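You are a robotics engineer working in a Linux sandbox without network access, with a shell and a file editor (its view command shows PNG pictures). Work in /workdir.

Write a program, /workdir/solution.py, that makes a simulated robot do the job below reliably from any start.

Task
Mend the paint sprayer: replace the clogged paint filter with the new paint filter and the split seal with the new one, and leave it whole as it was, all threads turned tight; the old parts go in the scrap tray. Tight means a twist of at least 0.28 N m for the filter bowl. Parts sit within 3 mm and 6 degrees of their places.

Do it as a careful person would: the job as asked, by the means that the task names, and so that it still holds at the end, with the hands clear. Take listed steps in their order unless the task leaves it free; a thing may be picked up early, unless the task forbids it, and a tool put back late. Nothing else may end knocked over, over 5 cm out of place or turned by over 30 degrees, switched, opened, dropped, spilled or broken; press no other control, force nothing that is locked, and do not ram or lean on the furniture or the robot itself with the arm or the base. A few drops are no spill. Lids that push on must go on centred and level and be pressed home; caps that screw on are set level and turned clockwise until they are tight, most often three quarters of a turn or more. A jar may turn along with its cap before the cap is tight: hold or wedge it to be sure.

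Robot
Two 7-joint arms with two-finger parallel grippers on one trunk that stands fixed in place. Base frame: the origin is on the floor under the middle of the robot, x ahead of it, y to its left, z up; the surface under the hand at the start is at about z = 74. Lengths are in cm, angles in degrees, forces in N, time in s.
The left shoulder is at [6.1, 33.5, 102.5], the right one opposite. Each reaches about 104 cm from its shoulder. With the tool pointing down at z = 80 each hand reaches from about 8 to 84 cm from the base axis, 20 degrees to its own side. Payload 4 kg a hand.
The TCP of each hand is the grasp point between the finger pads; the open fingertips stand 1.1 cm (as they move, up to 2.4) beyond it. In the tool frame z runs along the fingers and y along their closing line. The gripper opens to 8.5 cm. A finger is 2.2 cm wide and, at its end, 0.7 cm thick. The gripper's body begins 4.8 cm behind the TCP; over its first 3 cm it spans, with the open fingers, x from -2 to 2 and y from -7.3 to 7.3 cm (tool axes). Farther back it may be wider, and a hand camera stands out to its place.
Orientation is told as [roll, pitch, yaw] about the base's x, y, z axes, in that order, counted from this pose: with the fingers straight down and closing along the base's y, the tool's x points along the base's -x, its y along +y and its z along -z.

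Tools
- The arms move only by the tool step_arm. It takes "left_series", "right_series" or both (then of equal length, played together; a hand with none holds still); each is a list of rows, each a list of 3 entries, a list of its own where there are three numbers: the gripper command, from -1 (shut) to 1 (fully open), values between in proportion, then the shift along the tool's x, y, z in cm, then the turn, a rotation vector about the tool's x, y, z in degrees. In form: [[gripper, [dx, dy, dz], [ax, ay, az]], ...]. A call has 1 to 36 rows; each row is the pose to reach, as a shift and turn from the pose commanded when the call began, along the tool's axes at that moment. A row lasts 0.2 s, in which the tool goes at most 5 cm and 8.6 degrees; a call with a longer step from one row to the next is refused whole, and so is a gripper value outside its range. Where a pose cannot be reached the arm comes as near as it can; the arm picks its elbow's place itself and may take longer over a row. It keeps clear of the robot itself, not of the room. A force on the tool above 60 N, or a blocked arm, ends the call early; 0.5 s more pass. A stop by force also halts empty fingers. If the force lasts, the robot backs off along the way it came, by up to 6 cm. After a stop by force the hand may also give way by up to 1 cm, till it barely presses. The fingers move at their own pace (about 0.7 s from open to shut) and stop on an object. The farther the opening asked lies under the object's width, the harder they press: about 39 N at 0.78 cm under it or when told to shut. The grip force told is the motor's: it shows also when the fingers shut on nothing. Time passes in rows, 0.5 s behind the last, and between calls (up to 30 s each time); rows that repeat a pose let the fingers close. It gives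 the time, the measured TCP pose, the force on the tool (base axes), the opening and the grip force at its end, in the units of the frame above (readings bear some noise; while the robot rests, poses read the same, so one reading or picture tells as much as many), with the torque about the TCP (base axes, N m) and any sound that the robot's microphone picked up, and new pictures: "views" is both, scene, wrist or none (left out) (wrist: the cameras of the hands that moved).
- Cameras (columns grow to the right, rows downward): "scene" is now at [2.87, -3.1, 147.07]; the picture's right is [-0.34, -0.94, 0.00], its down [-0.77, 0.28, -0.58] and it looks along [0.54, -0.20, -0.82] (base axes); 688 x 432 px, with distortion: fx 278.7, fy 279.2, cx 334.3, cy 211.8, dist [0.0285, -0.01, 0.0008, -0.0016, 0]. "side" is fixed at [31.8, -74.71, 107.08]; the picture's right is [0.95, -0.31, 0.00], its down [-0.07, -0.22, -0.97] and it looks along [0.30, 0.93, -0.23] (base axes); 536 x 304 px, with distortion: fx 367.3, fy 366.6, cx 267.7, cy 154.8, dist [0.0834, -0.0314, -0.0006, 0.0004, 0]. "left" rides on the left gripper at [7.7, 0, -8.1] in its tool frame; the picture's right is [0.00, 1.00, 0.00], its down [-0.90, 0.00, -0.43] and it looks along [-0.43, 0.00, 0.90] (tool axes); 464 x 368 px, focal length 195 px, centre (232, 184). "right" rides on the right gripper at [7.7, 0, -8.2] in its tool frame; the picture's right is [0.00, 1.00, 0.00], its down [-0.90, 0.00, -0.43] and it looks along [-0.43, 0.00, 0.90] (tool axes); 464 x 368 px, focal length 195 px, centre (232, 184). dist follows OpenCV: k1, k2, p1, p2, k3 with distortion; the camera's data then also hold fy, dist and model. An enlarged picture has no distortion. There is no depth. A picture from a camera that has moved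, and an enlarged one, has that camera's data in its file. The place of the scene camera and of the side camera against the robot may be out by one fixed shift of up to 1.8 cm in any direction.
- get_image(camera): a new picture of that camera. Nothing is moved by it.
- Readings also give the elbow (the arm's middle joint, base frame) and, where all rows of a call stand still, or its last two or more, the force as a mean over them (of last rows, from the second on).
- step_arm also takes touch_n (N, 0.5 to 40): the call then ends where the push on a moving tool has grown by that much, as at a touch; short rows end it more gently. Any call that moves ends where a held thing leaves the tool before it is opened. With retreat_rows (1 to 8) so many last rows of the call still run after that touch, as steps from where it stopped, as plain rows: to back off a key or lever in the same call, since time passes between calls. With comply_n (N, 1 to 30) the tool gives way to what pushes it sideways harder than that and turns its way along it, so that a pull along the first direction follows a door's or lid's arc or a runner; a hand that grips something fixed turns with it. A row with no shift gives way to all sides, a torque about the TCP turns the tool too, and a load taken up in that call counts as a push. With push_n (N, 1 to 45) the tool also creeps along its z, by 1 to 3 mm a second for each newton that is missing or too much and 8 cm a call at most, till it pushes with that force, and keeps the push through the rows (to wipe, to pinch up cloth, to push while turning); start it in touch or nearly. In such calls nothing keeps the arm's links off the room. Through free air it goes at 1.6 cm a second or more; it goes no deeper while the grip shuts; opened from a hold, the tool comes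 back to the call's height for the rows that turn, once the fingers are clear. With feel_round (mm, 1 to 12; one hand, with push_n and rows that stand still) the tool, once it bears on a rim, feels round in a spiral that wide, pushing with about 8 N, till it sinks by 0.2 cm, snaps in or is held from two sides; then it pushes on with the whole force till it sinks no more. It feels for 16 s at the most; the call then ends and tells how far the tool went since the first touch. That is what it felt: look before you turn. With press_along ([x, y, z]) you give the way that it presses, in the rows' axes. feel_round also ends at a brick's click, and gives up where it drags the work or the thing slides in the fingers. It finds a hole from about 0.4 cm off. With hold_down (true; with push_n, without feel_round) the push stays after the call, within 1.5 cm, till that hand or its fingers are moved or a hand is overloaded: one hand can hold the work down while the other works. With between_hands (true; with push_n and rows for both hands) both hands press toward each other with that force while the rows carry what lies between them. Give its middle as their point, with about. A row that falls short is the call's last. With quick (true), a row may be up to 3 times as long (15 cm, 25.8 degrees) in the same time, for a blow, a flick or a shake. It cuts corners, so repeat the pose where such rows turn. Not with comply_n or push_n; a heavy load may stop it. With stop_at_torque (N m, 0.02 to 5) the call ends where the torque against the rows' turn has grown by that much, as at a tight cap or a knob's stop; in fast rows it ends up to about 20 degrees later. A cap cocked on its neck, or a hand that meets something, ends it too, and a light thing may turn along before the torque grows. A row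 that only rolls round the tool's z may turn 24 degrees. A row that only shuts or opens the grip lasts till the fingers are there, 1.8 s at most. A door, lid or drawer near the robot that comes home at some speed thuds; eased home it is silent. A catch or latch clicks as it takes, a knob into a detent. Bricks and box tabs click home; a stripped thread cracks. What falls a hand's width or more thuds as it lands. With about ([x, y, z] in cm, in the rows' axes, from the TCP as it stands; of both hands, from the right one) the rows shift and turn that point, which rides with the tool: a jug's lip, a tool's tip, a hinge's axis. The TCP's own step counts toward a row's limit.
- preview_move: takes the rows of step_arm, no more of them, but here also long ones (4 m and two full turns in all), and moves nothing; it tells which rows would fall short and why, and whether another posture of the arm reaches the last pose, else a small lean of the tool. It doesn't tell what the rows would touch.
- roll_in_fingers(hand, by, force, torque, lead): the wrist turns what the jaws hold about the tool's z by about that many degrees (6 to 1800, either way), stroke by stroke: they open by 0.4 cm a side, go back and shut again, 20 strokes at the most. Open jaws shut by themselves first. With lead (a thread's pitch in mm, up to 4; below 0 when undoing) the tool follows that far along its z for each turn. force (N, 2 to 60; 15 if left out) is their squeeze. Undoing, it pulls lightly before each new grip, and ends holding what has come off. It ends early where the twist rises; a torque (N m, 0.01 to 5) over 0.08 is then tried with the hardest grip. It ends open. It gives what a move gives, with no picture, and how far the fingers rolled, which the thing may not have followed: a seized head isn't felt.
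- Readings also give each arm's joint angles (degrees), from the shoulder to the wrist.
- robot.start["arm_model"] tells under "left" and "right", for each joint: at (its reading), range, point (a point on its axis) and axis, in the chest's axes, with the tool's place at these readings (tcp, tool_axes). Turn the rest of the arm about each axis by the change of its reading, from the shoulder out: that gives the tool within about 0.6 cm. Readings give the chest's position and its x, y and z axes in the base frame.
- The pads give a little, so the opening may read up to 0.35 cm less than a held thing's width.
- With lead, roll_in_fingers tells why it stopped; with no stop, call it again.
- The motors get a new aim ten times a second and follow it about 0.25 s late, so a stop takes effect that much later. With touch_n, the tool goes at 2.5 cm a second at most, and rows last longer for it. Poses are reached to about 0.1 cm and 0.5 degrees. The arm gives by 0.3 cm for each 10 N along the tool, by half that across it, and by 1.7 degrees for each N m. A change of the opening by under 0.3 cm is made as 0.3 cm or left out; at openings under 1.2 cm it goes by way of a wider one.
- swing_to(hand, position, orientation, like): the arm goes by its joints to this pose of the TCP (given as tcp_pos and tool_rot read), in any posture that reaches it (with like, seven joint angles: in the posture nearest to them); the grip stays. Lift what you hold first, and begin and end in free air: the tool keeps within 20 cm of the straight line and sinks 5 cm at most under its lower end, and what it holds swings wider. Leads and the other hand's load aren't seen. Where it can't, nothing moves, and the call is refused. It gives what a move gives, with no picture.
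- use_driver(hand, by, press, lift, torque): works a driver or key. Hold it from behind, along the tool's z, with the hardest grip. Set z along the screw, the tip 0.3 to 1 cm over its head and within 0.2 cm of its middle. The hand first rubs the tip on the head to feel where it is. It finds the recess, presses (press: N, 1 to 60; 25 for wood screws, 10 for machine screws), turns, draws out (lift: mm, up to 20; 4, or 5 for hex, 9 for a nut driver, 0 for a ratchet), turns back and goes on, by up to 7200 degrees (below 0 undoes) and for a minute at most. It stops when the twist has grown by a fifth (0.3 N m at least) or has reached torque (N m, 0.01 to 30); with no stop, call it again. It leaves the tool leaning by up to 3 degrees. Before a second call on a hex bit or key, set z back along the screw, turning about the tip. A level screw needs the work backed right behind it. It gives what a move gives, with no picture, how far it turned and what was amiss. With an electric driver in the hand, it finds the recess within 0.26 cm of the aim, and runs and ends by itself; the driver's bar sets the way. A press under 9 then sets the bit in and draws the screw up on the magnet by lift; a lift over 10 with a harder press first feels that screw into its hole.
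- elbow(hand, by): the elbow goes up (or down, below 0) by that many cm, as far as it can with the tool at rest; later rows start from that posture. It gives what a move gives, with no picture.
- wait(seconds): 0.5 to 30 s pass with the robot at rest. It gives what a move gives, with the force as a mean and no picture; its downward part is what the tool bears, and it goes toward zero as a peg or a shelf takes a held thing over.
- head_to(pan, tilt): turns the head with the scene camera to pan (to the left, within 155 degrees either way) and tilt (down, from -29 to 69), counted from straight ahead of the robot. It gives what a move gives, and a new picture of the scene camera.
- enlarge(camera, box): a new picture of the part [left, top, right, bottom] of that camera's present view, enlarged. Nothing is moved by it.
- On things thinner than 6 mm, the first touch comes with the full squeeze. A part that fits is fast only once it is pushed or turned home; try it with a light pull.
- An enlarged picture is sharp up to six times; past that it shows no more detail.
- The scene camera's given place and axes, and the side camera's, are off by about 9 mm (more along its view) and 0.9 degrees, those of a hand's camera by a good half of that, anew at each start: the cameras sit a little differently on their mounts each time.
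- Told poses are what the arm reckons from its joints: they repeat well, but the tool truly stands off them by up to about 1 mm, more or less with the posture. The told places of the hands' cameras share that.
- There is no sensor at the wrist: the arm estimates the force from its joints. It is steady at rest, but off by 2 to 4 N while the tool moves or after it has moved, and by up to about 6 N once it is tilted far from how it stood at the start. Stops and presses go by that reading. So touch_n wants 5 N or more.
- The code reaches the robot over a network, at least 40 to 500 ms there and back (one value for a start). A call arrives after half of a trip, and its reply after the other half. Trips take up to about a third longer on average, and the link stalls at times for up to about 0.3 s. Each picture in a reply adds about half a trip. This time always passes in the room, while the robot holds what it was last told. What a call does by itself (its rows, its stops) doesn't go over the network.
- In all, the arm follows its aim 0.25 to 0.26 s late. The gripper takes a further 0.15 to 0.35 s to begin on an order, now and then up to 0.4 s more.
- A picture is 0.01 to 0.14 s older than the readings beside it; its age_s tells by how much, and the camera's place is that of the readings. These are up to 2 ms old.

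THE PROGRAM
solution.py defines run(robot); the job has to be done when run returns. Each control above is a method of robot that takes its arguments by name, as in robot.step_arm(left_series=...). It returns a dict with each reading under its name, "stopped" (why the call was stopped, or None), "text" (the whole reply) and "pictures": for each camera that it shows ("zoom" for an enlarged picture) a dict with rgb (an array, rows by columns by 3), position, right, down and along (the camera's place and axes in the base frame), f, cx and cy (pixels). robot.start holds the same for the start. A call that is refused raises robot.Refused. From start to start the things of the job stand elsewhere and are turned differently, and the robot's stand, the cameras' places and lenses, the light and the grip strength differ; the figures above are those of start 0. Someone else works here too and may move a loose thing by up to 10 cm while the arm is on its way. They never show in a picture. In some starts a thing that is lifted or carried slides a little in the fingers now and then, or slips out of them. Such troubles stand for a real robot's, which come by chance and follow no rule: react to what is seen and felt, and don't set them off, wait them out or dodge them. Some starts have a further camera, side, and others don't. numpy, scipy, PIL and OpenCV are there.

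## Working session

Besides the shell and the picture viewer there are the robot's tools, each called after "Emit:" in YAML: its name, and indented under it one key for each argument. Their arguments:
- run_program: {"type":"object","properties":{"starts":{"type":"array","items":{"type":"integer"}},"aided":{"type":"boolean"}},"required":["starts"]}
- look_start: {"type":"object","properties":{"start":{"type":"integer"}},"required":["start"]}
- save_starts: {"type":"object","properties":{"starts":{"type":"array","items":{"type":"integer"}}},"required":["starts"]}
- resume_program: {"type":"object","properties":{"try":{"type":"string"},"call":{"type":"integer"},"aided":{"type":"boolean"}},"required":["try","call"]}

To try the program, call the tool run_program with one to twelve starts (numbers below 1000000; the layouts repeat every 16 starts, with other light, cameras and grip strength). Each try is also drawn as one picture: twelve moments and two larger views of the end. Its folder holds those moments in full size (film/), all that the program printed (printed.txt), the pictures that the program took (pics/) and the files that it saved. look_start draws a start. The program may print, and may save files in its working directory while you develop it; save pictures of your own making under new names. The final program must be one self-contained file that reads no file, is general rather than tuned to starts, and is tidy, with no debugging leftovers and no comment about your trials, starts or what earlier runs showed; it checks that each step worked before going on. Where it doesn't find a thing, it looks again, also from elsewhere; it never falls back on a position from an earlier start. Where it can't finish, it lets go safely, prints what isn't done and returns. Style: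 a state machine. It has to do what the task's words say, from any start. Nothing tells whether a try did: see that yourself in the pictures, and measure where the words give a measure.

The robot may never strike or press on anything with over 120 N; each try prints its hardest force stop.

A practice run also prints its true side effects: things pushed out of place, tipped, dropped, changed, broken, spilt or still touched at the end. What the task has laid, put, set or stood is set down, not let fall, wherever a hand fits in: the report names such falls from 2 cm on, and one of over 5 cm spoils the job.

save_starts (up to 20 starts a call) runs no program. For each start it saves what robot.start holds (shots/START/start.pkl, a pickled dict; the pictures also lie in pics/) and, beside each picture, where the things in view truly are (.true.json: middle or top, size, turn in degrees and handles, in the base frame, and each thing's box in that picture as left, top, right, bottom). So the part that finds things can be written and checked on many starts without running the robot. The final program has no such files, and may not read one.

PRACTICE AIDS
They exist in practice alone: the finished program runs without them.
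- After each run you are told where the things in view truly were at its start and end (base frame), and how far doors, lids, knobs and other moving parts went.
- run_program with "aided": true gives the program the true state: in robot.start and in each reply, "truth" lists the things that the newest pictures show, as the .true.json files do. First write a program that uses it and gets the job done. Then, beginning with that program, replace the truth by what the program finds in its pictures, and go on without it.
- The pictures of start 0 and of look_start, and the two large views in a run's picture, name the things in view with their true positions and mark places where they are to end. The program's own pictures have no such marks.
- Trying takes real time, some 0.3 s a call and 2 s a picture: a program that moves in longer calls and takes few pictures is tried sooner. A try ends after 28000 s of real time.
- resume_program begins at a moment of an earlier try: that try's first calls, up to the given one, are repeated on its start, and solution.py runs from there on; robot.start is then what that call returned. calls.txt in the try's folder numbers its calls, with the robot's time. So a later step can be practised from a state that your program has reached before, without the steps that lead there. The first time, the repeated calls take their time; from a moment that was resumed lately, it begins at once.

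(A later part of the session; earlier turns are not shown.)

Emit:
run_program:
  starts: [724,725,726,727,728,729,730,731,732,733,734,735]
  aided: true

```text
start 724: the program ran to its end; ended at 502 s after 131 calls; force stops 0; side effects: sprayer bowl on the floor; picture: runs/073_start724/film.png
truly, at the start (base frame, cm): new seal middle [66.5, -7.5, 76.6], turned 180.0 degrees; new paint filter middle [72.0, 1.2, 75.2], turned 1.0 degrees; filter bowl middle [59.0, 5.0, 84.6], turned -90.0 degrees; scrap tray top [52.1, -17.2, 74.4], turned -82.0 degrees; countertop sample middle [55.0, 39.5, 74.9], turned 3.0 degrees; tub of joint compound middle [52.0, -57.0, 93.5], turned -76.0 degrees; scrap tray middle [52.1, -17.2, 75.5], turned -82.0 degrees
truly, at the end (base frame, cm): new seal middle [66.5, -7.5, 76.6], turned 180.0 degrees; new paint filter middle [72.0, 1.2, 75.2], turned 1.0 degrees; filter bowl middle [60.3, 38.0, 2.6], turned 88.0 degrees; clogged paint filter middle [59.0, 5.0, 84.4], turned -90.0 degrees; split seal middle [59.0, 5.0, 81.0], turned -90.0 degrees; scrap tray top [52.1, -17.2, 74.4], turned -82.0 degrees; tub of joint compound middle [52.0, -57.0, 93.5], turned -76.0 degrees; cup of water middle [51.0, -77.0, 93.5], turned -86.0 degrees; countertop sample middle [55.0, 39.5, 74.9], turned 3.0 degrees; brown mailer right front ear middle [49.8, 57.7, 74.2], turned to 0.0 degrees (shut 90.0, open 0.0); compound mixer paddle middle [75.7, -62.0, 126.9], turned to -0.0 degrees (shut 0.0, open 360.0); brown mailer right inner wall middle [59.0, 49.8, 74.2], turned to 0.0 degrees (shut 90.0, open 0.0); brown mailer right wall top middle [59.0, 53.3, 74.2], turned to -0.0 degrees (shut 90.0, open 0.0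); brown mailer right outer wall middle [59.0, 56.9, 74.2], turned to 0.0 degrees (shut 90.0, open 0.0); brown mailer front wall middle [49.7, 70.0, 74.2], turned to 0.0 degrees (shut 90.0, open 0.0)
truly, parts that move: compound mixer paddle turns from 0 (shut) to 360 (open) degrees: -0 at the start, -0 to -0 on the way, -0 at the end; brown mailer right front ear turns from 90 (shut) to 0 (open) degrees: -0 at the start, -0 to -0 on the way, 0 at the end; brown mailer right inner wall turns from 90 (shut) to 0 (open) degrees: 0 at the start, 0 to 0 on the way, 0 at the end; brown mailer right wall top turns from 90 (shut) to 0 (open) degrees: 0 at the start, 0 to 0 on the way, -0 at the end; brown mailer right outer wall turns from 90 (shut) to 0 (open) degrees: 0 at the start, 0 to 0 on the way, 0 at the end; brown mailer front wall turns from 90 (shut) to 0 (open) degrees: 0 at the start, 0 to 0 on the way, 0 at the end; brown mailer right back ear turns from 90 (shut) to 0 (open) degrees: 0 at the start, 0 to 0 on the way, -0 at the end; brown mailer right lid wing turns from 90 (shut) to 0 (open) degrees: 0 at the start, 0 to 0 on the way, -0 at the end
take_off_bowl: the left hand was stopped: stopped in row 12 (left hand): the held thing left the tool; the commanded pose is now the measured one
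The bowl does not show anywhere.
Not done: the clogged filter is not in the tray; the split seal is not in the tray; the new seal is not fitted; the new filter is not fitted; the bowl is not on; the bowl is not tight.

start 725: the program ran to its end; ended at 692 s after 211 calls; force stops 0; side effects: none; picture: runs/073_start725/film.png
truly, at the start (base frame, cm): new seal middle [66.5, -12.5, 76.6], turned -180.0 degrees; new paint filter middle [51.5, 1.6, 77.6], turned -99.0 degrees; filter bowl middle [59.0, 0.0, 84.6], turned -90.0 degrees; scrap tray top [53.2, -11.6, 74.4], turned -98.0 degrees; scrap tray middle [53.2, -11.6, 75.5], turned -98.0 degrees; countertop sample middle [55.0, 34.5, 74.9], turned 3.0 degrees
truly, at the end (base frame, cm): new seal middle [59.0, 0.0, 81.0], turned -166.0 degrees; new paint filter middle [59.0, 0.0, 84.4], turned -113.0 degrees; filter bowl middle [59.0, 0.0, 84.6], turned -99.0 degrees; clogged paint filter middle [54.4, -13.5, 75.6], turned 82.0 degrees; split seal middle [53.4, -8.8, 74.6], turned -106.0 degrees; scrap tray top [53.2, -11.7, 74.4], turned -98.0 degrees; tub of joint compound middle [52.0, -62.0, 93.5], turned -76.0 degrees; brown mailer right front ear middle [49.7, 52.8, 74.1], turned to -0.0 degrees (shut 90.0, open 0.0); countertop sample middle [55.0, 34.5, 74.9], turned 3.0 degrees; brown mailer right inner wall middle [59.0, 44.8, 74.1], turned to 0.0 degrees (shut 90.0, open 0.0); brown mailer right wall top middle [59.0, 48.3, 74.1], turned to 0.0 degrees (shut 90.0, open 0.0); brown mailer right outer wall middle [59.0, 51.9, 74.1], turned to 0.0 degrees (shut 90.0, open 0.0); cup of water middle [51.0, -82.0, 93.5], turned -86.0 degrees; brown mailer front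 wall middle [49.6, 65.0, 74.1], turned to 0.0 degrees (shut 90.0, open 0.0); brown mailer middle [59.0, 65.0, 74.1], turned -90.0 degrees
truly, parts that move: brown mailer right front ear turns from 90 (shut) to 0 (open) degrees: -0 at the start, -0 to -0 on the way, -0 at the end; brown mailer right inner wall turns from 90 (shut) to 0 (open) degrees: 0 at the start, 0 to 0 on the way, 0 at the end; brown mailer right wall top turns from 90 (shut) to 0 (open) degrees: 0 at the start, 0 to 0 on the way, 0 at the end; brown mailer right outer wall turns from 90 (shut) to 0 (open) degrees: 0 at the start, 0 to 0 on the way, 0 at the end; brown mailer front wall turns from 90 (shut) to 0 (open) degrees: 0 at the start, 0 to 0 on the way, 0 at the end; brown mailer right back ear turns from 90 (shut) to 0 (open) degrees: 0 at the start, 0 to 0 on the way, 0 at the end; brown mailer right lid wing turns from 90 (shut) to 0 (open) degrees: 0 at the start, 0 to 0 on the way, 0 at the end; brown mailer back wall turns from 90 (shut) to 0 (open) degrees: -0 at the start, -0 to -0 on the way, -0 at the end
The sprayer is mended.

start 726: the program ran to its end; ended at 715 s after 225 calls; force stops 0; side effects: none; picture: runs/073_start726/film.png
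truly, at the start (base frame, cm): new seal middle [66.5, -7.5, 76.6], turned 180.0 degrees; new paint filter middle [80.3, -13.0, 77.6], turned -85.0 degrees; filter bowl middle [59.0, 5.0, 84.6], turned -90.0 degrees; scrap tray top [52.3, -10.0, 74.4], turned -84.0 degrees; scrap tray middle [52.3, -10.0, 75.5], turned -84.0 degrees
truly, at the end (base frame, cm): new seal middle [59.0, 5.0, 81.0], turned -149.0 degrees; new paint filter middle [59.0, 5.0, 84.4], turned -70.0 degrees; filter bowl middle [59.0, 5.0, 84.6], turned -98.0 degrees; clogged paint filter middle [51.0, -11.8, 75.6], turned -175.0 degrees; split seal middle [55.3, -9.6, 74.6], turned 150.0 degrees; scrap tray top [52.3, -10.0, 74.4], turned -84.0 degrees; tub of joint compound middle [52.0, -57.0, 93.5], turned -76.0 degrees; cup of water middle [51.0, -77.0, 93.5], turned -86.0 degrees; countertop sample middle [55.0, 39.5, 74.9], turned 3.0 degrees; brown mailer right front ear middle [49.8, 57.7, 74.1], turned to -0.0 degrees (shut 90.0, open 0.0); compound mixer paddle middle [75.7, -62.0, 126.9], turned to -0.0 degrees (shut 0.0, open 360.0); brown mailer right inner wall middle [59.0, 49.8, 74.1], turned to 0.0 degrees (shut 90.0, open 0.0); brown mailer right wall top middle [59.0, 53.3, 74.1], turned to 0.0 degrees (shut 90.0, open 0.0); brown mailer right outer wall middle [59.0, 56.9, 74.1], turned to 0.0 degrees (shut 90.0, open 0.0); brown mailer front wall middle [49.7, 70.0, 74.1], turned to 0.0 degrees (shut 90.0, open 0.0)
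truly, parts that move: compound mixer paddle turns from 0 (shut) to 360 (open) degrees: -0 at the start, -0 to -0 on the way, -0 at the end; brown mailer right front ear turns from 90 (shut) to 0 (open) degrees: -0 at the start, -0 to -0 on the way, -0 at the end; brown mailer right inner wall turns from 90 (shut) to 0 (open) degrees: 0 at the start, 0 to 0 on the way, 0 at the end; brown mailer right wall top turns from 90 (shut) to 0 (open) degrees: 0 at the start, 0 to 0 on the way, 0 at the end; brown mailer right outer wall turns from 90 (shut) to 0 (open) degrees: 0 at the start, 0 to 0 on the way, 0 at the end; brown mailer front wall turns from 90 (shut) to 0 (open) degrees: 0 at the start, 0 to 0 on the way, 0 at the end; brown mailer right back ear turns from 90 (shut) to 0 (open) degrees: 0 at the start, 0 to 0 on the way, 0 at the end; brown mailer right lid wing turns from 90 (shut) to 0 (open) degrees: 0 at the start, 0 to 0 on the way, 0 at the end
The sprayer is mended.

start 727: the program ran to its end; ended at 779 s after 274 calls; force stops 0; side effects: none; picture: runs/073_start727/film.png
truly, at the start (base frame, cm): new seal middle [66.5, 12.5, 76.6], turned -180.0 degrees; new paint filter middle [56.6, 32.3, 78.4], turned -32.0 degrees; filter bowl middle [59.0, 25.0, 84.6], turned -90.0 degrees; scrap tray top [53.7, 9.0, 74.4], turned -122.0 degrees; scrap tray middle [53.7, 9.0, 75.5], turned -122.0 degrees; tub of joint compound middle [52.0, -37.0, 93.5], turned -76.0 degrees
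truly, at the end (base frame, cm): new seal middle [59.0, 25.0, 81.0], turned 166.0 degrees; new paint filter middle [59.0, 25.0, 84.4], turned -60.0 degrees; filter bowl middle [59.0, 25.0, 84.6], turned 75.0 degrees; clogged paint filter middle [53.5, 7.1, 75.6], turned 147.0 degrees; split seal middle [51.0, 10.5, 74.6], turned 0.0 degrees; scrap tray top [53.7, 9.0, 74.4], turned -122.0 degrees; tub of joint compound middle [52.0, -37.0, 93.5], turned -76.0 degrees; cup of water middle [51.0, -57.0, 93.5], turned -86.0 degrees; compound mixer paddle middle [75.8, -42.0, 126.9], turned to -0.0 degrees (shut 0.0, open 360.0); countertop sample middle [55.0, 59.5, 74.9], turned 3.0 degrees
truly, parts that move: compound mixer paddle turns from 0 (shut) to 360 (open) degrees: -0 at the start, -0 to -0 on the way, -0 at the end; brown mailer right inner wall turns from 90 (shut) to 0 (open) degrees: 0 at the start, 0 to 0 on the way, 0 at the end; brown mailer right wall top turns from 90 (shut) to 0 (open) degrees: 0 at the start, 0 to 0 on the way, 0 at the end; brown mailer right front ear turns from 90 (shut) to 0 (open) degrees: -0 at the start, -0 to -0 on the way, -0 at the end; brown mailer right outer wall turns from 90 (shut) to 0 (open) degrees: 0 at the start, 0 to 0 on the way, 0 at the end; brown mailer right back ear turns from 90 (shut) to 0 (open) degrees: 0 at the start, 0 to 0 on the way, 0 at the end
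put_on_bowl: the left hand was stopped: stopped in row 3 (left hand): the held thing left the tool; the commanded pose is now the measured one
The sprayer is mended.

start 728: the program ran to its end; ended at 731 s after 225 calls; force stops 0; side effects: none; picture: runs/073_start728/film.png
truly, at the start (base frame, cm): new seal middle [66.5, -7.5, 76.6], turned 180.0 degrees; new paint filter middle [75.9, -10.2, 78.8], turned -151.0 degrees; filter bowl middle [59.0, 5.0, 84.6], turned -90.0 degrees; scrap tray top [53.9, -11.3, 74.4], turned -109.0 degrees; scrap tray middle [53.9, -11.3, 75.5], turned -109.0 degrees; tub of joint compound middle [52.0, -57.0, 93.5], turned -76.0 degrees
truly, at the end (base frame, cm): new seal middle [59.0, 5.0, 81.0], turned -175.0 degrees; new paint filter middle [59.0, 5.0, 84.4], turned -136.0 degrees; filter bowl middle [59.0, 5.0, 84.6], turned -99.0 degrees; clogged paint filter middle [51.8, -12.5, 75.6], turned -19.0 degrees; split seal middle [56.8, -12.4, 74.6], turned -31.0 degrees; scrap tray top [54.0, -11.3, 74.4], turned -109.0 degrees; tub of joint compound middle [52.0, -57.0, 93.5], turned -76.0 degrees; cup of water middle [51.0, -77.0, 93.5], turned -86.0 degrees; countertop sample middle [55.0, 39.5, 74.9], turned 3.0 degrees; brown mailer right front ear middle [49.8, 57.7, 74.1], turned to -0.0 degrees (shut 90.0, open 0.0); compound mixer paddle middle [75.7, -62.0, 126.9], turned to -0.0 degrees (shut 0.0, open 360.0); brown mailer right inner wall middle [59.0, 49.8, 74.1], turned to 0.0 degrees (shut 90.0, open 0.0); brown mailer right wall top middle [59.0, 53.3, 74.1], turned to 0.0 degrees (shut 90.0, open 0.0); brown mailer right outer wall middle [59.0, 56.9, 74.1], turned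 to 0.0 degrees (shut 90.0, open 0.0); brown mailer front wall middle [49.7, 70.0, 74.1], turned to 0.0 degrees (shut 90.0, open 0.0)
truly, parts that move: compound mixer paddle turns from 0 (shut) to 360 (open) degrees: -0 at the start, -0 to -0 on the way, -0 at the end; brown mailer right front ear turns from 90 (shut) to 0 (open) degrees: -0 at the start, -0 to -0 on the way, -0 at the end; brown mailer right inner wall turns from 90 (shut) to 0 (open) degrees: 0 at the start, 0 to 0 on the way, 0 at the end; brown mailer right wall top turns from 90 (shut) to 0 (open) degrees: 0 at the start, 0 to 0 on the way, 0 at the end; brown mailer right outer wall turns from 90 (shut) to 0 (open) degrees: 0 at the start, 0 to 0 on the way, 0 at the end; brown mailer front wall turns from 90 (shut) to 0 (open) degrees: 0 at the start, 0 to 0 on the way, 0 at the end; brown mailer right back ear turns from 90 (shut) to 0 (open) degrees: 0 at the start, 0 to 0 on the way, 0 at the end; brown mailer right lid wing turns from 90 (shut) to 0 (open) degrees: 0 at the start, 0 to 0 on the way, 0 at the end
The sprayer is mended.

start 729: the program ran to its end; ended at 732 s after 220 calls; force stops 0; side effects: none; picture: runs/073_start729/film.png
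truly, at the start (base frame, cm): new seal middle [66.5, -7.5, 76.6], turned 180.0 degrees; new paint filter middle [77.9, -10.7, 77.6], turned 134.0 degrees; filter bowl middle [59.0, 5.0, 84.6], turned -90.0 degrees; scrap tray top [50.5, -16.2, 74.4], turned -90.0 degrees; scrap tray middle [50.5, -16.2, 75.5], turned -90.0 degrees; tub of joint compound middle [52.0, -57.0, 93.5], turned -76.0 degrees; countertop sample middle [55.0, 39.5, 74.9], turned 3.0 degrees
truly, at the end (base frame, cm): new seal middle [59.0, 5.0, 81.0], turned 165.0 degrees; new paint filter middle [59.0, 5.0, 84.4], turned 149.0 degrees; filter bowl middle [59.0, 5.0, 84.6], turned -97.0 degrees; clogged paint filter middle [51.9, -17.8, 75.6], turned -1.0 degrees; split seal middle [47.4, -16.2, 74.6], turned -90.0 degrees; scrap tray top [50.5, -16.2, 74.4], turned -90.0 degrees; tub of joint compound middle [52.0, -57.0, 93.5], turned -76.0 degrees; cup of water middle [51.0, -77.0, 93.5], turned -86.0 degrees; countertop sample middle [55.0, 39.5, 74.9], turned 3.0 degrees; brown mailer right front ear middle [49.8, 57.7, 74.1], turned to -0.0 degrees (shut 90.0, open 0.0); brown mailer right inner wall middle [59.0, 49.8, 74.1], turned to 0.0 degrees (shut 90.0, open 0.0); brown mailer right wall top middle [59.0, 53.3, 74.1], turned to 0.0 degrees (shut 90.0, open 0.0); brown mailer right outer wall middle [59.0, 56.9, 74.1], turned to 0.0 degrees (shut 90.0, open 0.0); brown mailer front wall middle [49.7, 70.0, 74.1], turned to 0.0 degrees (shut 90.0, open 0.0)
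truly, parts that move: brown mailer right front ear turns from 90 (shut) to 0 (open) degrees: -0 at the start, -0 to -0 on the way, -0 at the end; brown mailer right inner wall turns from 90 (shut) to 0 (open) degrees: 0 at the start, 0 to 0 on the way, 0 at the end; brown mailer right wall top turns from 90 (shut) to 0 (open) degrees: 0 at the start, 0 to 0 on the way, 0 at the end; brown mailer right outer wall turns from 90 (shut) to 0 (open) degrees: 0 at the start, 0 to 0 on the way, 0 at the end; brown mailer front wall turns from 90 (shut) to 0 (open) degrees: 0 at the start, 0 to 0 on the way, 0 at the end
The sprayer is mended.

start 730: the program ran to its end; ended at 682 s after 211 calls; force stops 0; side effects: none; picture: runs/073_start730/film.png
truly, at the start (base frame, cm): new seal middle [66.5, -7.5, 76.6], turned 180.0 degrees; new paint filter middle [75.4, 2.0, 77.6], turned 89.0 degrees; filter bowl middle [59.0, 5.0, 84.6], turned -90.0 degrees; scrap tray top [51.6, -17.0, 74.4], turned -93.0 degrees; scrap tray middle [51.6, -17.0, 75.5], turned -93.0 degrees
truly, at the end (base frame, cm): new seal middle [59.0, 5.0, 81.0], turned -150.0 degrees; new paint filter middle [59.0, 5.0, 84.4], turned 103.0 degrees; filter bowl middle [59.0, 5.0, 84.6], turned -120.0 degrees; clogged paint filter middle [53.2, -18.9, 75.6], turned -4.0 degrees; split seal middle [48.6, -16.9, 74.6], turned -61.0 degrees; scrap tray top [51.6, -17.0, 74.4], turned -93.0 degrees; tub of joint compound middle [52.0, -57.0, 93.5], turned -76.0 degrees; cup of water middle [51.0, -77.0, 93.5], turned -86.0 degrees; countertop sample middle [55.0, 39.5, 74.9], turned 3.0 degrees; brown mailer right front ear middle [49.8, 57.7, 74.1], turned to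 -0.0 degrees (shut 90.0, open 0.0); compound mixer paddle middle [75.7, -62.0, 126.9], turned to -0.0 degrees (shut 0.0, open 360.0); brown mailer right inner wall middle [59.0, 49.8, 74.1], turned to 0.0 degrees (shut 90.0, open 0.0); brown mailer right wall top middle [59.0, 53.3, 74.1], turned to 0.0 degrees (shut 90.0, open 0.0); brown mailer right outer wall middle [59.0, 56.9, 74.1], turned to 0.0 degrees (shut 90.0, open 0.0); brown mailer front wall middle [49.7, 70.0, 74.1], turned to 0.0 degrees (shut 90.0, open 0.0)
truly, parts that move: compound mixer paddle turns from 0 (shut) to 360 (open) degrees: -0 at the start, -0 to -0 on the way, -0 at the end; brown mailer right front ear turns from 90 (shut) to 0 (open) degrees: -0 at the start, -0 to -0 on the way, -0 at the end; brown mailer right inner wall turns from 90 (shut) to 0 (open) degrees: 0 at the start, 0 to 0 on the way, 0 at the end; brown mailer right wall top turns from 90 (shut) to 0 (open) degrees: 0 at the start, 0 to 0 on the way, 0 at the end; brown mailer right outer wall turns from 90 (shut) to 0 (open) degrees: 0 at the start, 0 to 0 on the way, 0 at the end; brown mailer front wall turns from 90 (shut) to 0 (open) degrees: 0 at the start, 0 to 0 on the way, 0 at the end
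The sprayer is mended.

start 731: the program ran to its end; ended at 689 s after 220 calls; force stops 0; side effects: none; picture: runs/073_start731/film.png
truly, at the start (base frame, cm): new seal middle [66.5, -2.5, 76.6], turned 180.0 degrees; new paint filter middle [70.9, 2.5, 77.6], turned -135.0 degrees; filter bowl middle [59.0, 10.0, 84.6], turned -90.0 degrees; scrap tray top [54.3, -2.3, 74.4], turned -112.0 degrees; scrap tray middle [54.3, -2.3, 75.5], turned -112.0 degrees; countertop sample middle [55.0, 44.5, 74.9], turned 3.0 degrees
truly, at the end (base frame, cm): new seal middle [59.1, 10.0, 81.0], turned -150.0 degrees; new paint filter middle [59.0, 10.0, 84.4], turned -120.0 degrees; filter bowl middle [59.0, 10.0, 84.6], turned -166.0 degrees; clogged paint filter middle [56.1, -1.9, 75.6], turned -112.0 degrees; split seal middle [52.9, -5.1, 74.6], turned -60.0 degrees; scrap tray top [54.3, -2.3, 74.4], turned -112.0 degrees; tub of joint compound middle [52.0, -52.0, 93.5], turned -76.0 degrees; cup of water middle [51.0, -72.0, 93.5], turned -86.0 degrees; countertop sample middle [55.0, 44.5, 74.9], turned 3.0 degrees; brown mailer right front ear middle [49.8, 62.7, 74.1], turned to -0.0 degrees (shut 90.0, open 0.0); brown mailer right inner wall middle [59.0, 54.8, 74.1], turned to 0.0 degrees (shut 90.0, open 0.0); brown mailer right wall top middle [59.0, 58.3, 74.1], turned to 0.0 degrees (shut 90.0, open 0.0); brown mailer right outer wall middle [59.0, 61.9, 74.1], turned to 0.0 degrees (shut 90.0, open 0.0)
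truly, parts that move: brown mailer right front ear turns from 90 (shut) to 0 (open) degrees: -0 at the start, -0 to -0 on the way, -0 at the end; brown mailer right inner wall turns from 90 (shut) to 0 (open) degrees: 0 at the start, 0 to 0 on the way, 0 at the end; brown mailer right wall top turns from 90 (shut) to 0 (open) degrees: 0 at the start, 0 to 0 on the way, 0 at the end; brown mailer right outer wall turns from 90 (shut) to 0 (open) degrees: 0 at the start, 0 to 0 on the way, 0 at the end
The sprayer is mended.

start 732: the program ran to its end; ended at 720 s after 225 calls; force stops 0; side effects: none; picture: runs/073_start732/film.png
truly, at the start (base frame, cm): new seal middle [66.5, -12.5, 76.6], turned 180.0 degrees; new paint filter middle [66.0, 4.1, 77.6], turned -125.0 degrees; filter bowl middle [59.0, 0.0, 84.6], turned -90.0 degrees; scrap tray top [52.1, -20.4, 74.4], turned -78.0 degrees; countertop sample middle [55.0, 34.5, 74.9], turned 3.0 degrees; scrap tray middle [52.1, -20.4, 75.5], turned -78.0 degrees
truly, at the end (base frame, cm): new seal middle [59.0, 0.0, 81.0], turned -168.0 degrees; new paint filter middle [59.0, -0.1, 84.4], turned -110.0 degrees; filter bowl middle [59.0, 0.0, 84.6], turned -96.0 degrees; clogged paint filter middle [53.7, -21.6, 75.6], turned -168.0 degrees; split seal middle [49.1, -21.1, 74.6], turned -150.0 degrees; scrap tray top [52.1, -20.4, 74.4], turned -78.0 degrees; tub of joint compound middle [52.0, -62.0, 93.5], turned -76.0 degrees; brown mailer right front ear middle [49.8, 52.7, 74.1], turned to -0.0 degrees (shut 90.0, open 0.0); countertop sample middle [55.0, 34.5, 74.9], turned 3.0 degrees; brown mailer right inner wall middle [59.0, 44.8, 74.1], turned to 0.0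 degrees (shut 90.0, open 0.0); brown mailer right wall top middle [59.0, 48.3, 74.1], turned to 0.0 degrees (shut 90.0, open 0.0); brown mailer right outer wall middle [59.0, 51.9, 74.1], turned to 0.0 degrees (shut 90.0, open 0.0); cup of water middle [51.0, -82.0, 93.5], turned -86.0 degrees; brown mailer front wall middle [49.7, 65.0, 74.1], turned to 0.0 degrees (shut 90.0, open 0.0); compound mixer paddle middle [75.7, -67.0, 126.9], turned to -0.0 degrees (shut 0.0, open 360.0); brown mailer middle [59.0, 65.0, 74.1], turned -90.0 degrees
truly, parts that move: compound mixer paddle turns from 0 (shut) to 360 (open) degrees: -0 at the start, -0 to -0 on the way, -0 at the end; brown mailer right front ear turns from 90 (shut) to 0 (open) degrees: -0 at the start, -0 to -0 on the way, -0 at the end; brown mailer right inner wall turns from 90 (shut) to 0 (open) degrees: 0 at the start, 0 to 0 on the way, 0 at the end; brown mailer right wall top turns from 90 (shut) to 0 (open) degrees: 0 at the start, 0 to 0 on the way, 0 at the end; brown mailer right outer wall turns from 90 (shut) to 0 (open) degrees: 0 at the start, 0 to 0 on the way, 0 at the end; brown mailer front wall turns from 90 (shut) to 0 (open) degrees: 0 at the start, 0 to 0 on the way, 0 at the end; brown mailer right back ear turns from 90 (shut) to 0 (open) degrees: 0 at the start, 0 to 0 on the way, 0 at the end; brown mailer right lid wing turns from 90 (shut) to 0 (open) degrees: 0 at the start, 0 to 0 on the way, 0 at the end
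The sprayer is mended.

start 733: the program ran to its end; ended at 717 s after 226 calls; force stops 0; side effects: none; picture: runs/073_start733/film.png
truly, at the start (base frame, cm): new seal middle [71.5, -2.5, 76.6], turned 180.0 degrees; new paint filter middle [71.7, -11.1, 77.6], turned 119.0 degrees; filter bowl middle [64.0, 10.0, 84.6], turned -90.0 degrees; scrap tray top [58.0, -11.3, 74.4], turned -110.0 degrees; scrap tray middle [58.0, -11.3, 75.5], turned -110.0 degrees
truly, at the end (base frame, cm): new seal middle [64.0, 9.9, 81.0], turned 150.0 degrees; new paint filter middle [64.0, 10.0, 84.4], turned 134.0 degrees; filter bowl middle [64.0, 10.0, 84.6], turned -108.0 degrees; clogged paint filter middle [56.2, -12.4, 75.6], turned -19.0 degrees; split seal middle [60.9, -12.5, 74.6], turned -105.0 degrees; scrap tray top [58.0, -11.3, 74.4], turned -110.0 degrees; tub of joint compound middle [57.0, -52.0, 93.5], turned -76.0 degrees; cup of water middle [56.0, -72.0, 93.5], turned -86.0 degrees; countertop sample middle [60.0, 44.5, 74.9], turned 3.0 degrees; compound mixer paddle middle [80.7, -57.0, 126.9], turned to -0.0 degrees (shut 0.0, open 360.0); brown mailer right front ear middle [54.8, 62.7, 74.1], turned to -0.0 degrees (shut 90.0, open 0.0); brown mailer right inner wall middle [64.0, 54.8, 74.1], turned to 0.0 degrees (shut 90.0, open 0.0); brown mailer right wall top middle [64.0, 58.3, 74.1], turned to 0.0 degrees (shut 90.0, open 0.0)
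truly, parts that move: compound mixer paddle turns from 0 (shut) to 360 (open) degrees: -0 at the start, -0 to -0 on the way, -0 at the end; brown mailer right front ear turns from 90 (shut) to 0 (open) degrees: -0 at the start, -0 to -0 on the way, -0 at the end; brown mailer right inner wall turns from 90 (shut) to 0 (open) degrees: 0 at the start, 0 to 0 on the way, 0 at the end; brown mailer right wall top turns from 90 (shut) to 0 (open) degrees: 0 at the start, 0 to 0 on the way, 0 at the end; brown mailer right outer wall turns from 90 (shut) to 0 (open) degrees: 0 at the start, 0 to 0 on the way, 0 at the end; brown mailer right back ear turns from 90 (shut) to 0 (open) degrees: 0 at the start, 0 to 0 on the way, 0 at the end; brown mailer right lid wing turns from 90 (shut) to 0 (open) degrees: 0 at the start, 0 to 0 on the way, 0 at the end; brown mailer back wall turns from 90 (shut) to 0 (open) degrees: -0 at the start, -0 to -0 on the way, -0 at the end
The sprayer is mended.

start 734: the program ran to its end; ended at 752 s after 234 calls; force stops 0; side effects: none; picture: runs/073_start734/film.png
truly, at the start (base frame, cm): new seal middle [66.5, -7.5, 76.6], turned 180.0 degrees; new paint filter middle [67.7, -15.0, 77.6], turned -88.0 degrees; filter bowl middle [59.0, 5.0, 84.6], turned -90.0 degrees; scrap tray top [54.4, -8.5, 74.4], turned -105.0 degrees; scrap tray middle [54.4, -8.5, 75.5], turned -105.0 degrees
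truly, at the end (base frame, cm): new seal middle [59.0, 4.9, 81.0], turned -135.0 degrees; new paint filter middle [59.0, 5.0, 84.4], turned -58.0 degrees; filter bowl middle [59.0, 5.0, 84.6], turned -107.0 degrees; clogged paint filter middle [56.0, -7.8, 75.6], turned -106.0 degrees; split seal middle [53.4, -11.4, 74.6], turned -150.0 degrees; scrap tray top [54.4, -8.5, 74.4], turned -105.0 degrees; tub of joint compound middle [52.0, -57.0, 93.5], turned -76.0 degrees; cup of water middle [51.0, -77.0, 93.5], turned -86.0 degrees; countertop sample middle [55.0, 39.5, 74.9], turned 3.0 degrees; brown mailer right front ear middle [49.8, 57.7, 74.1], turned to -0.0 degrees (shut 90.0, open 0.0); compound mixer paddle middle [75.7, -62.0, 126.9], turned to -0.0 degrees (shut 0.0, open 360.0); brown mailer right inner wall middle [59.0, 49.8, 74.1], turned to 0.0 degrees (shut 90.0, open 0.0); brown mailer right wall top middle [59.0, 53.3, 74.1], turned to 0.0 degrees (shut 90.0, open 0.0); brown mailer right outer wall middle [59.0, 56.9, 74.1], turned to 0.0 degrees (shut 90.0, open 0.0); brown mailer front wall middle [49.7, 70.0, 74.1], turned to 0.0 degrees (shut 90.0, open 0.0)
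truly, parts that move: compound mixer paddle turns from 0 (shut) to 360 (open) degrees: -0 at the start, -0 to -0 on the way, -0 at the end; brown mailer right front ear turns from 90 (shut) to 0 (open) degrees: -0 at the start, -0 to -0 on the way, -0 at the end; brown mailer right inner wall turns from 90 (shut) to 0 (open) degrees: 0 at the start, 0 to 0 on the way, 0 at the end; brown mailer right wall top turns from 90 (shut) to 0 (open) degrees: 0 at the start, 0 to 0 on the way, 0 at the end; brown mailer right outer wall turns from 90 (shut) to 0 (open) degrees: 0 at the start, 0 to 0 on the way, 0 at the end; brown mailer front wall turns from 90 (shut) to 0 (open) degrees: 0 at the start, 0 to 0 on the way, 0 at the end; brown mailer right back ear turns from 90 (shut) to 0 (open) degrees: 0 at the start, 0 to 0 on the way, 0 at the end
The sprayer is mended.

start 735: the program ran to its end; ended at 735 s after 219 calls; force stops 0; side effects: none; picture: runs/073_start735/film.png
truly, at the start (base frame, cm): new seal middle [66.5, -7.5, 76.6], turned 180.0 degrees; new paint filter middle [72.9, -15.9, 77.6], turned 67.0 degrees; filter bowl middle [59.0, 5.0, 84.6], turned -90.0 degrees; scrap tray top [54.8, -17.9, 74.4], turned -101.0 degrees; tub of joint compound middle [52.0, -57.0, 93.5], turned -76.0 degrees; countertop sample middle [55.0, 39.5, 74.9], turned 3.0 degrees
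truly, at the end (base frame, cm): new seal middle [59.0, 5.0, 81.0], turned -150.0 degrees; new paint filter middle [59.0, 4.9, 84.4], turned 97.0 degrees; filter bowl middle [59.0, 5.0, 84.6], turned -85.0 degrees; clogged paint filter middle [56.2, -19.9, 75.6], turned -12.0 degrees; split seal middle [51.8, -17.5, 74.6], turned 135.0 degrees; scrap tray top [54.8, -17.9, 74.4], turned -101.0 degrees; tub of joint compound middle [52.0, -57.0, 93.5], turned -76.0 degrees; cup of water middle [51.0, -77.0, 93.5], turned -86.0 degrees; countertop sample middle [55.0, 39.5, 74.9], turned 3.0 degrees; brown mailer right front ear middle [49.8, 57.7, 74.1], turned to -0.0 degrees (shut 90.0, open 0.0); compound mixer paddle middle [75.7, -62.0, 126.9], turned to -0.0 degrees (shut 0.0, open 360.0); brown mailer right inner wall middle [59.0, 49.8, 74.1], turned to 0.0 degrees (shut 90.0, open 0.0); brown mailer right wall top middle [59.0, 53.3, 74.1], turned to 0.0 degrees (shut 90.0, open 0.0); brown mailer right outer wall middle [59.0, 56.9, 74.1], turned to 0.0 degrees (shut 90.0, open 0.0); brown mailer front wall middle [49.7, 70.0, 74.1], turned to 0.0 degrees (shut 90.0, open 0.0)
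truly, parts that move: compound mixer paddle turns from 0 (shut) to 360 (open) degrees: -0 at the start, -0 to -0 on the way, -0 at the end; brown mailer right front ear turns from 90 (shut) to 0 (open) degrees: -0 at the start, -0 to -0 on the way, -0 at the end; brown mailer right inner wall turns from 90 (shut) to 0 (open) degrees: 0 at the start, 0 to 0 on the way, 0 at the end; brown mailer right wall top turns from 90 (shut) to 0 (open) degrees: 0 at the start, 0 to 0 on the way, 0 at the end; brown mailer right outer wall turns from 90 (shut) to 0 (open) degrees: 0 at the start, 0 to 0 on the way, 0 at the end; brown mailer front wall turns from 90 (shut) to 0 (open) degrees: 0 at the start, 0 to 0 on the way, 0 at the end; brown mailer right back ear turns from 90 (shut) to 0 (open) degrees: 0 at the start, 0 to 0 on the way, 0 at the end; brown mailer right lid wing turns from 90 (shut) to 0 (open) degrees: 0 at the start, 0 to 0 on the way, 0 at the end
The sprayer is mended.
```

```bash
cd /workdir; cut -c1-330 runs/073_start724/log.txt | grep -A14 "STATE take_off_bowl" | sed -n '1,16p'; grep -h "HOVER bowl" runs/07[1-3]*/log.txt | grep -v " 85.4 " | cut -c20-60 | sort | uniq -c | head -60
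```

```text
[ 52   95.7  10.3] STATE take_off_bowl
[ 54   99.6  10.9] places [(12.7, [65.0, 30.0]), (14.8, [68.0, 30.0]), (17.3, [71.0, 28.0]), (17.9, [61.0, 30.0]), (24.9, [57.0, 30.0]), (28.6, [51.0, 29.0]), (31.1, [53.0, -3.0]), (31.7, [47.0, -1.0]), (31.7, [49.0, 21.0]), (31.8, [49.0, 27.0]), (32.5, [48.0, 13.0]), (32.9, [48.0, 17.0]), (33.0, [48.0, 10.0]), (34.2, [45.0, 3.0
[ 54   99.6  12.9] GRIP bowl left slant 0 centre [0.   0.   4.83] at [59.02  5.03 89.43] lean [0. 0.] hd 180 posture [ 10.6  70.4 -34.7  10.4] risk 0.0 part [59.02  5.03 84.6 ] truth ([59.0, 5.0, 84.6], 0)
[ 57  106.7  13.0] see bowl [58.98  4.96 84.57] [-0. -0.  1.] 0.83 1 truth ([59.0, 5.0, 84.6], 0)
[ 65  177.7  13.1] roll_in_fingers {'hand': 'left', 'by': -1480.0, 'force': 30, 'lead': -2} -> ['fingers rolled: -690.0', 'strokes: 5']
[ 66  251.2  13.1] roll_in_fingers {'hand': 'left', 'by': -790.0, 'force': 30, 'lead': -2} -> ['fingers rolled: -720.0', 'strokes: 5']
[ 67  271.4  13.1] roll_in_fingers {'hand': 'left', 'by': -120, 'force': 30, 'lead': -2} -> ['fingers rolled: -120.0', 'strokes: 2']
[ 72  283.4  13.7] step_arm {'views': 'none'} -> ['heard: thud', 'stopped in row 12 (left hand): the held thing left the tool; the commanded pose is now the measured one']
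[ 72  283.4  13.7] PRINT take_off_bowl: the left hand was stopped: stopped in row 12 (left hand): the held thing left the tool; the commanded pose is now the measured one
[ 72  283.4  13.7] STATE recover
[ 74  286.1  13.7] step_arm {'views': 'none'} -> ['heard: thud, thud']
[ 77  294.9  13.7] STATE decide
[ 77  294.9  13.7] STATE find_part
[ 79  297.8  18.6] see bowl [70.24 39.62 76.28] [-1.    0.05  0.  ] 0.59 4 truth ([60.3, 38.0, 2.6], 91)
[ 81  305.1  21.7] see bowl [70.3  40.06 75.4 ] [-0.99  0.12 -0.11] 0.44 1 truth ([60.3, 38.0, 2.6], 91)
      1 HOVER bowl [ 54.72 -11.32  76.6 ] [ 0.5  
      1 HOVER bowl [ 57.86 -11.35  76.6 ] [-0. -1
      1 HOVER bowl [59.   5.  85.4] [0. 0. 1.] le
      1 HOVER bowl [64.66 25.19 79.4 ] [0. 0. 1.]
      1 HOVER bowl [65.76 30.19 79.4 ] [0. 0. 1.]
      1 HOVER bowl [66.94 30.2  79.4 ] [0. 0. 1.]
      1 HOVER bowl [66.96  7.42 79.4 ] [0. 0. 1.]
      1 HOVER bowl [67.    7.32 79.4 ] [0. 0. 1.]
      1 HOVER bowl [67.   30.13 79.4 ] [0. 0. 1.]
      1 HOVER bowl [67.01 27.36 79.4 ] [0. 0. 1.]
      1 HOVER bowl [67.01 27.49 79.4 ] [0. 0. 1.]
      1 HOVER bowl [67.46 -5.35 79.4 ] [-0.  0.  
      1 HOVER bowl [68.19  2.62 79.4 ] [0. 0. 1.]
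      1 HOVER bowl [68.21  1.16 79.4 ] [0. 0. 1.]
      1 HOVER bowl [68.21  6.29 79.4 ] [0. 0. 1.]
      1 HOVER bowl [68.23  6.17 79.4 ] [0. 0. 1.]
      1 HOVER bowl [68.23  7.37 79.4 ] [0. 0. 1.]
      1 HOVER bowl [68.26 12.39 79.4 ] [0. 0. 1.]
      1 HOVER bowl [68.27  6.3  79.4 ] [0. 0. 1.]
      1 HOVER bowl [68.34 12.43 79.4 ] [0. 0. 1.]
      1 HOVER bowl [68.35 35.16 79.4 ] [0. 0. 1.]
      1 HOVER bowl [68.41 35.27 79.4 ] [0. 0. 1.]
      1 HOVER bowl [69.12 -4.12 79.4 ] [-0.  0.  
      1 HOVER bowl [69.33 25.15 79.4 ] [0. 0. 1.]
      1 HOVER bowl [69.36  4.85 79.4 ] [0. 0. 1.]
      1 HOVER bowl [69.41  7.34 79.4 ] [0. 0. 1.]
      1 HOVER bowl [69.45 25.23 79.4 ] [0. 0. 1.]
      1 HOVER bowl [69.51  7.36 79.4 ] [0. 0. 1.]
      1 HOVER bowl [69.59 35.28 79.4 ] [0. 0. 1.]
      1 HOVER bowl [71.8  30.38 79.4 ] [0. 0. 1.]
      1 HOVER bowl [71.82 25.15 79.4 ] [0. 0. 1.]
      1 HOVER bowl [71.83 30.2  79.4 ] [0. 0. 1.]
      1 HOVER bowl [71.84 25.23 79.4 ] [0. 0. 1.]
      1 HOVER bowl [71.9  30.16 79.4 ] [0. 0. 1.]
      1 HOVER bowl [71.97 30.17 79.4 ] [0. 0. 1.]
      1 HOVER bowl [72.95 35.24 79.4 ] [0. 0. 1.]
      1 HOVER bowl [73.04 35.18 79.4 ] [0. 0. 1.]
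      1 HOVER bowl [73.05 30.21 79.4 ] [0. 0. 1.]
      1 HOVER bowl [73.68 22.26 79.4 ] [0. 0. 1.]
```

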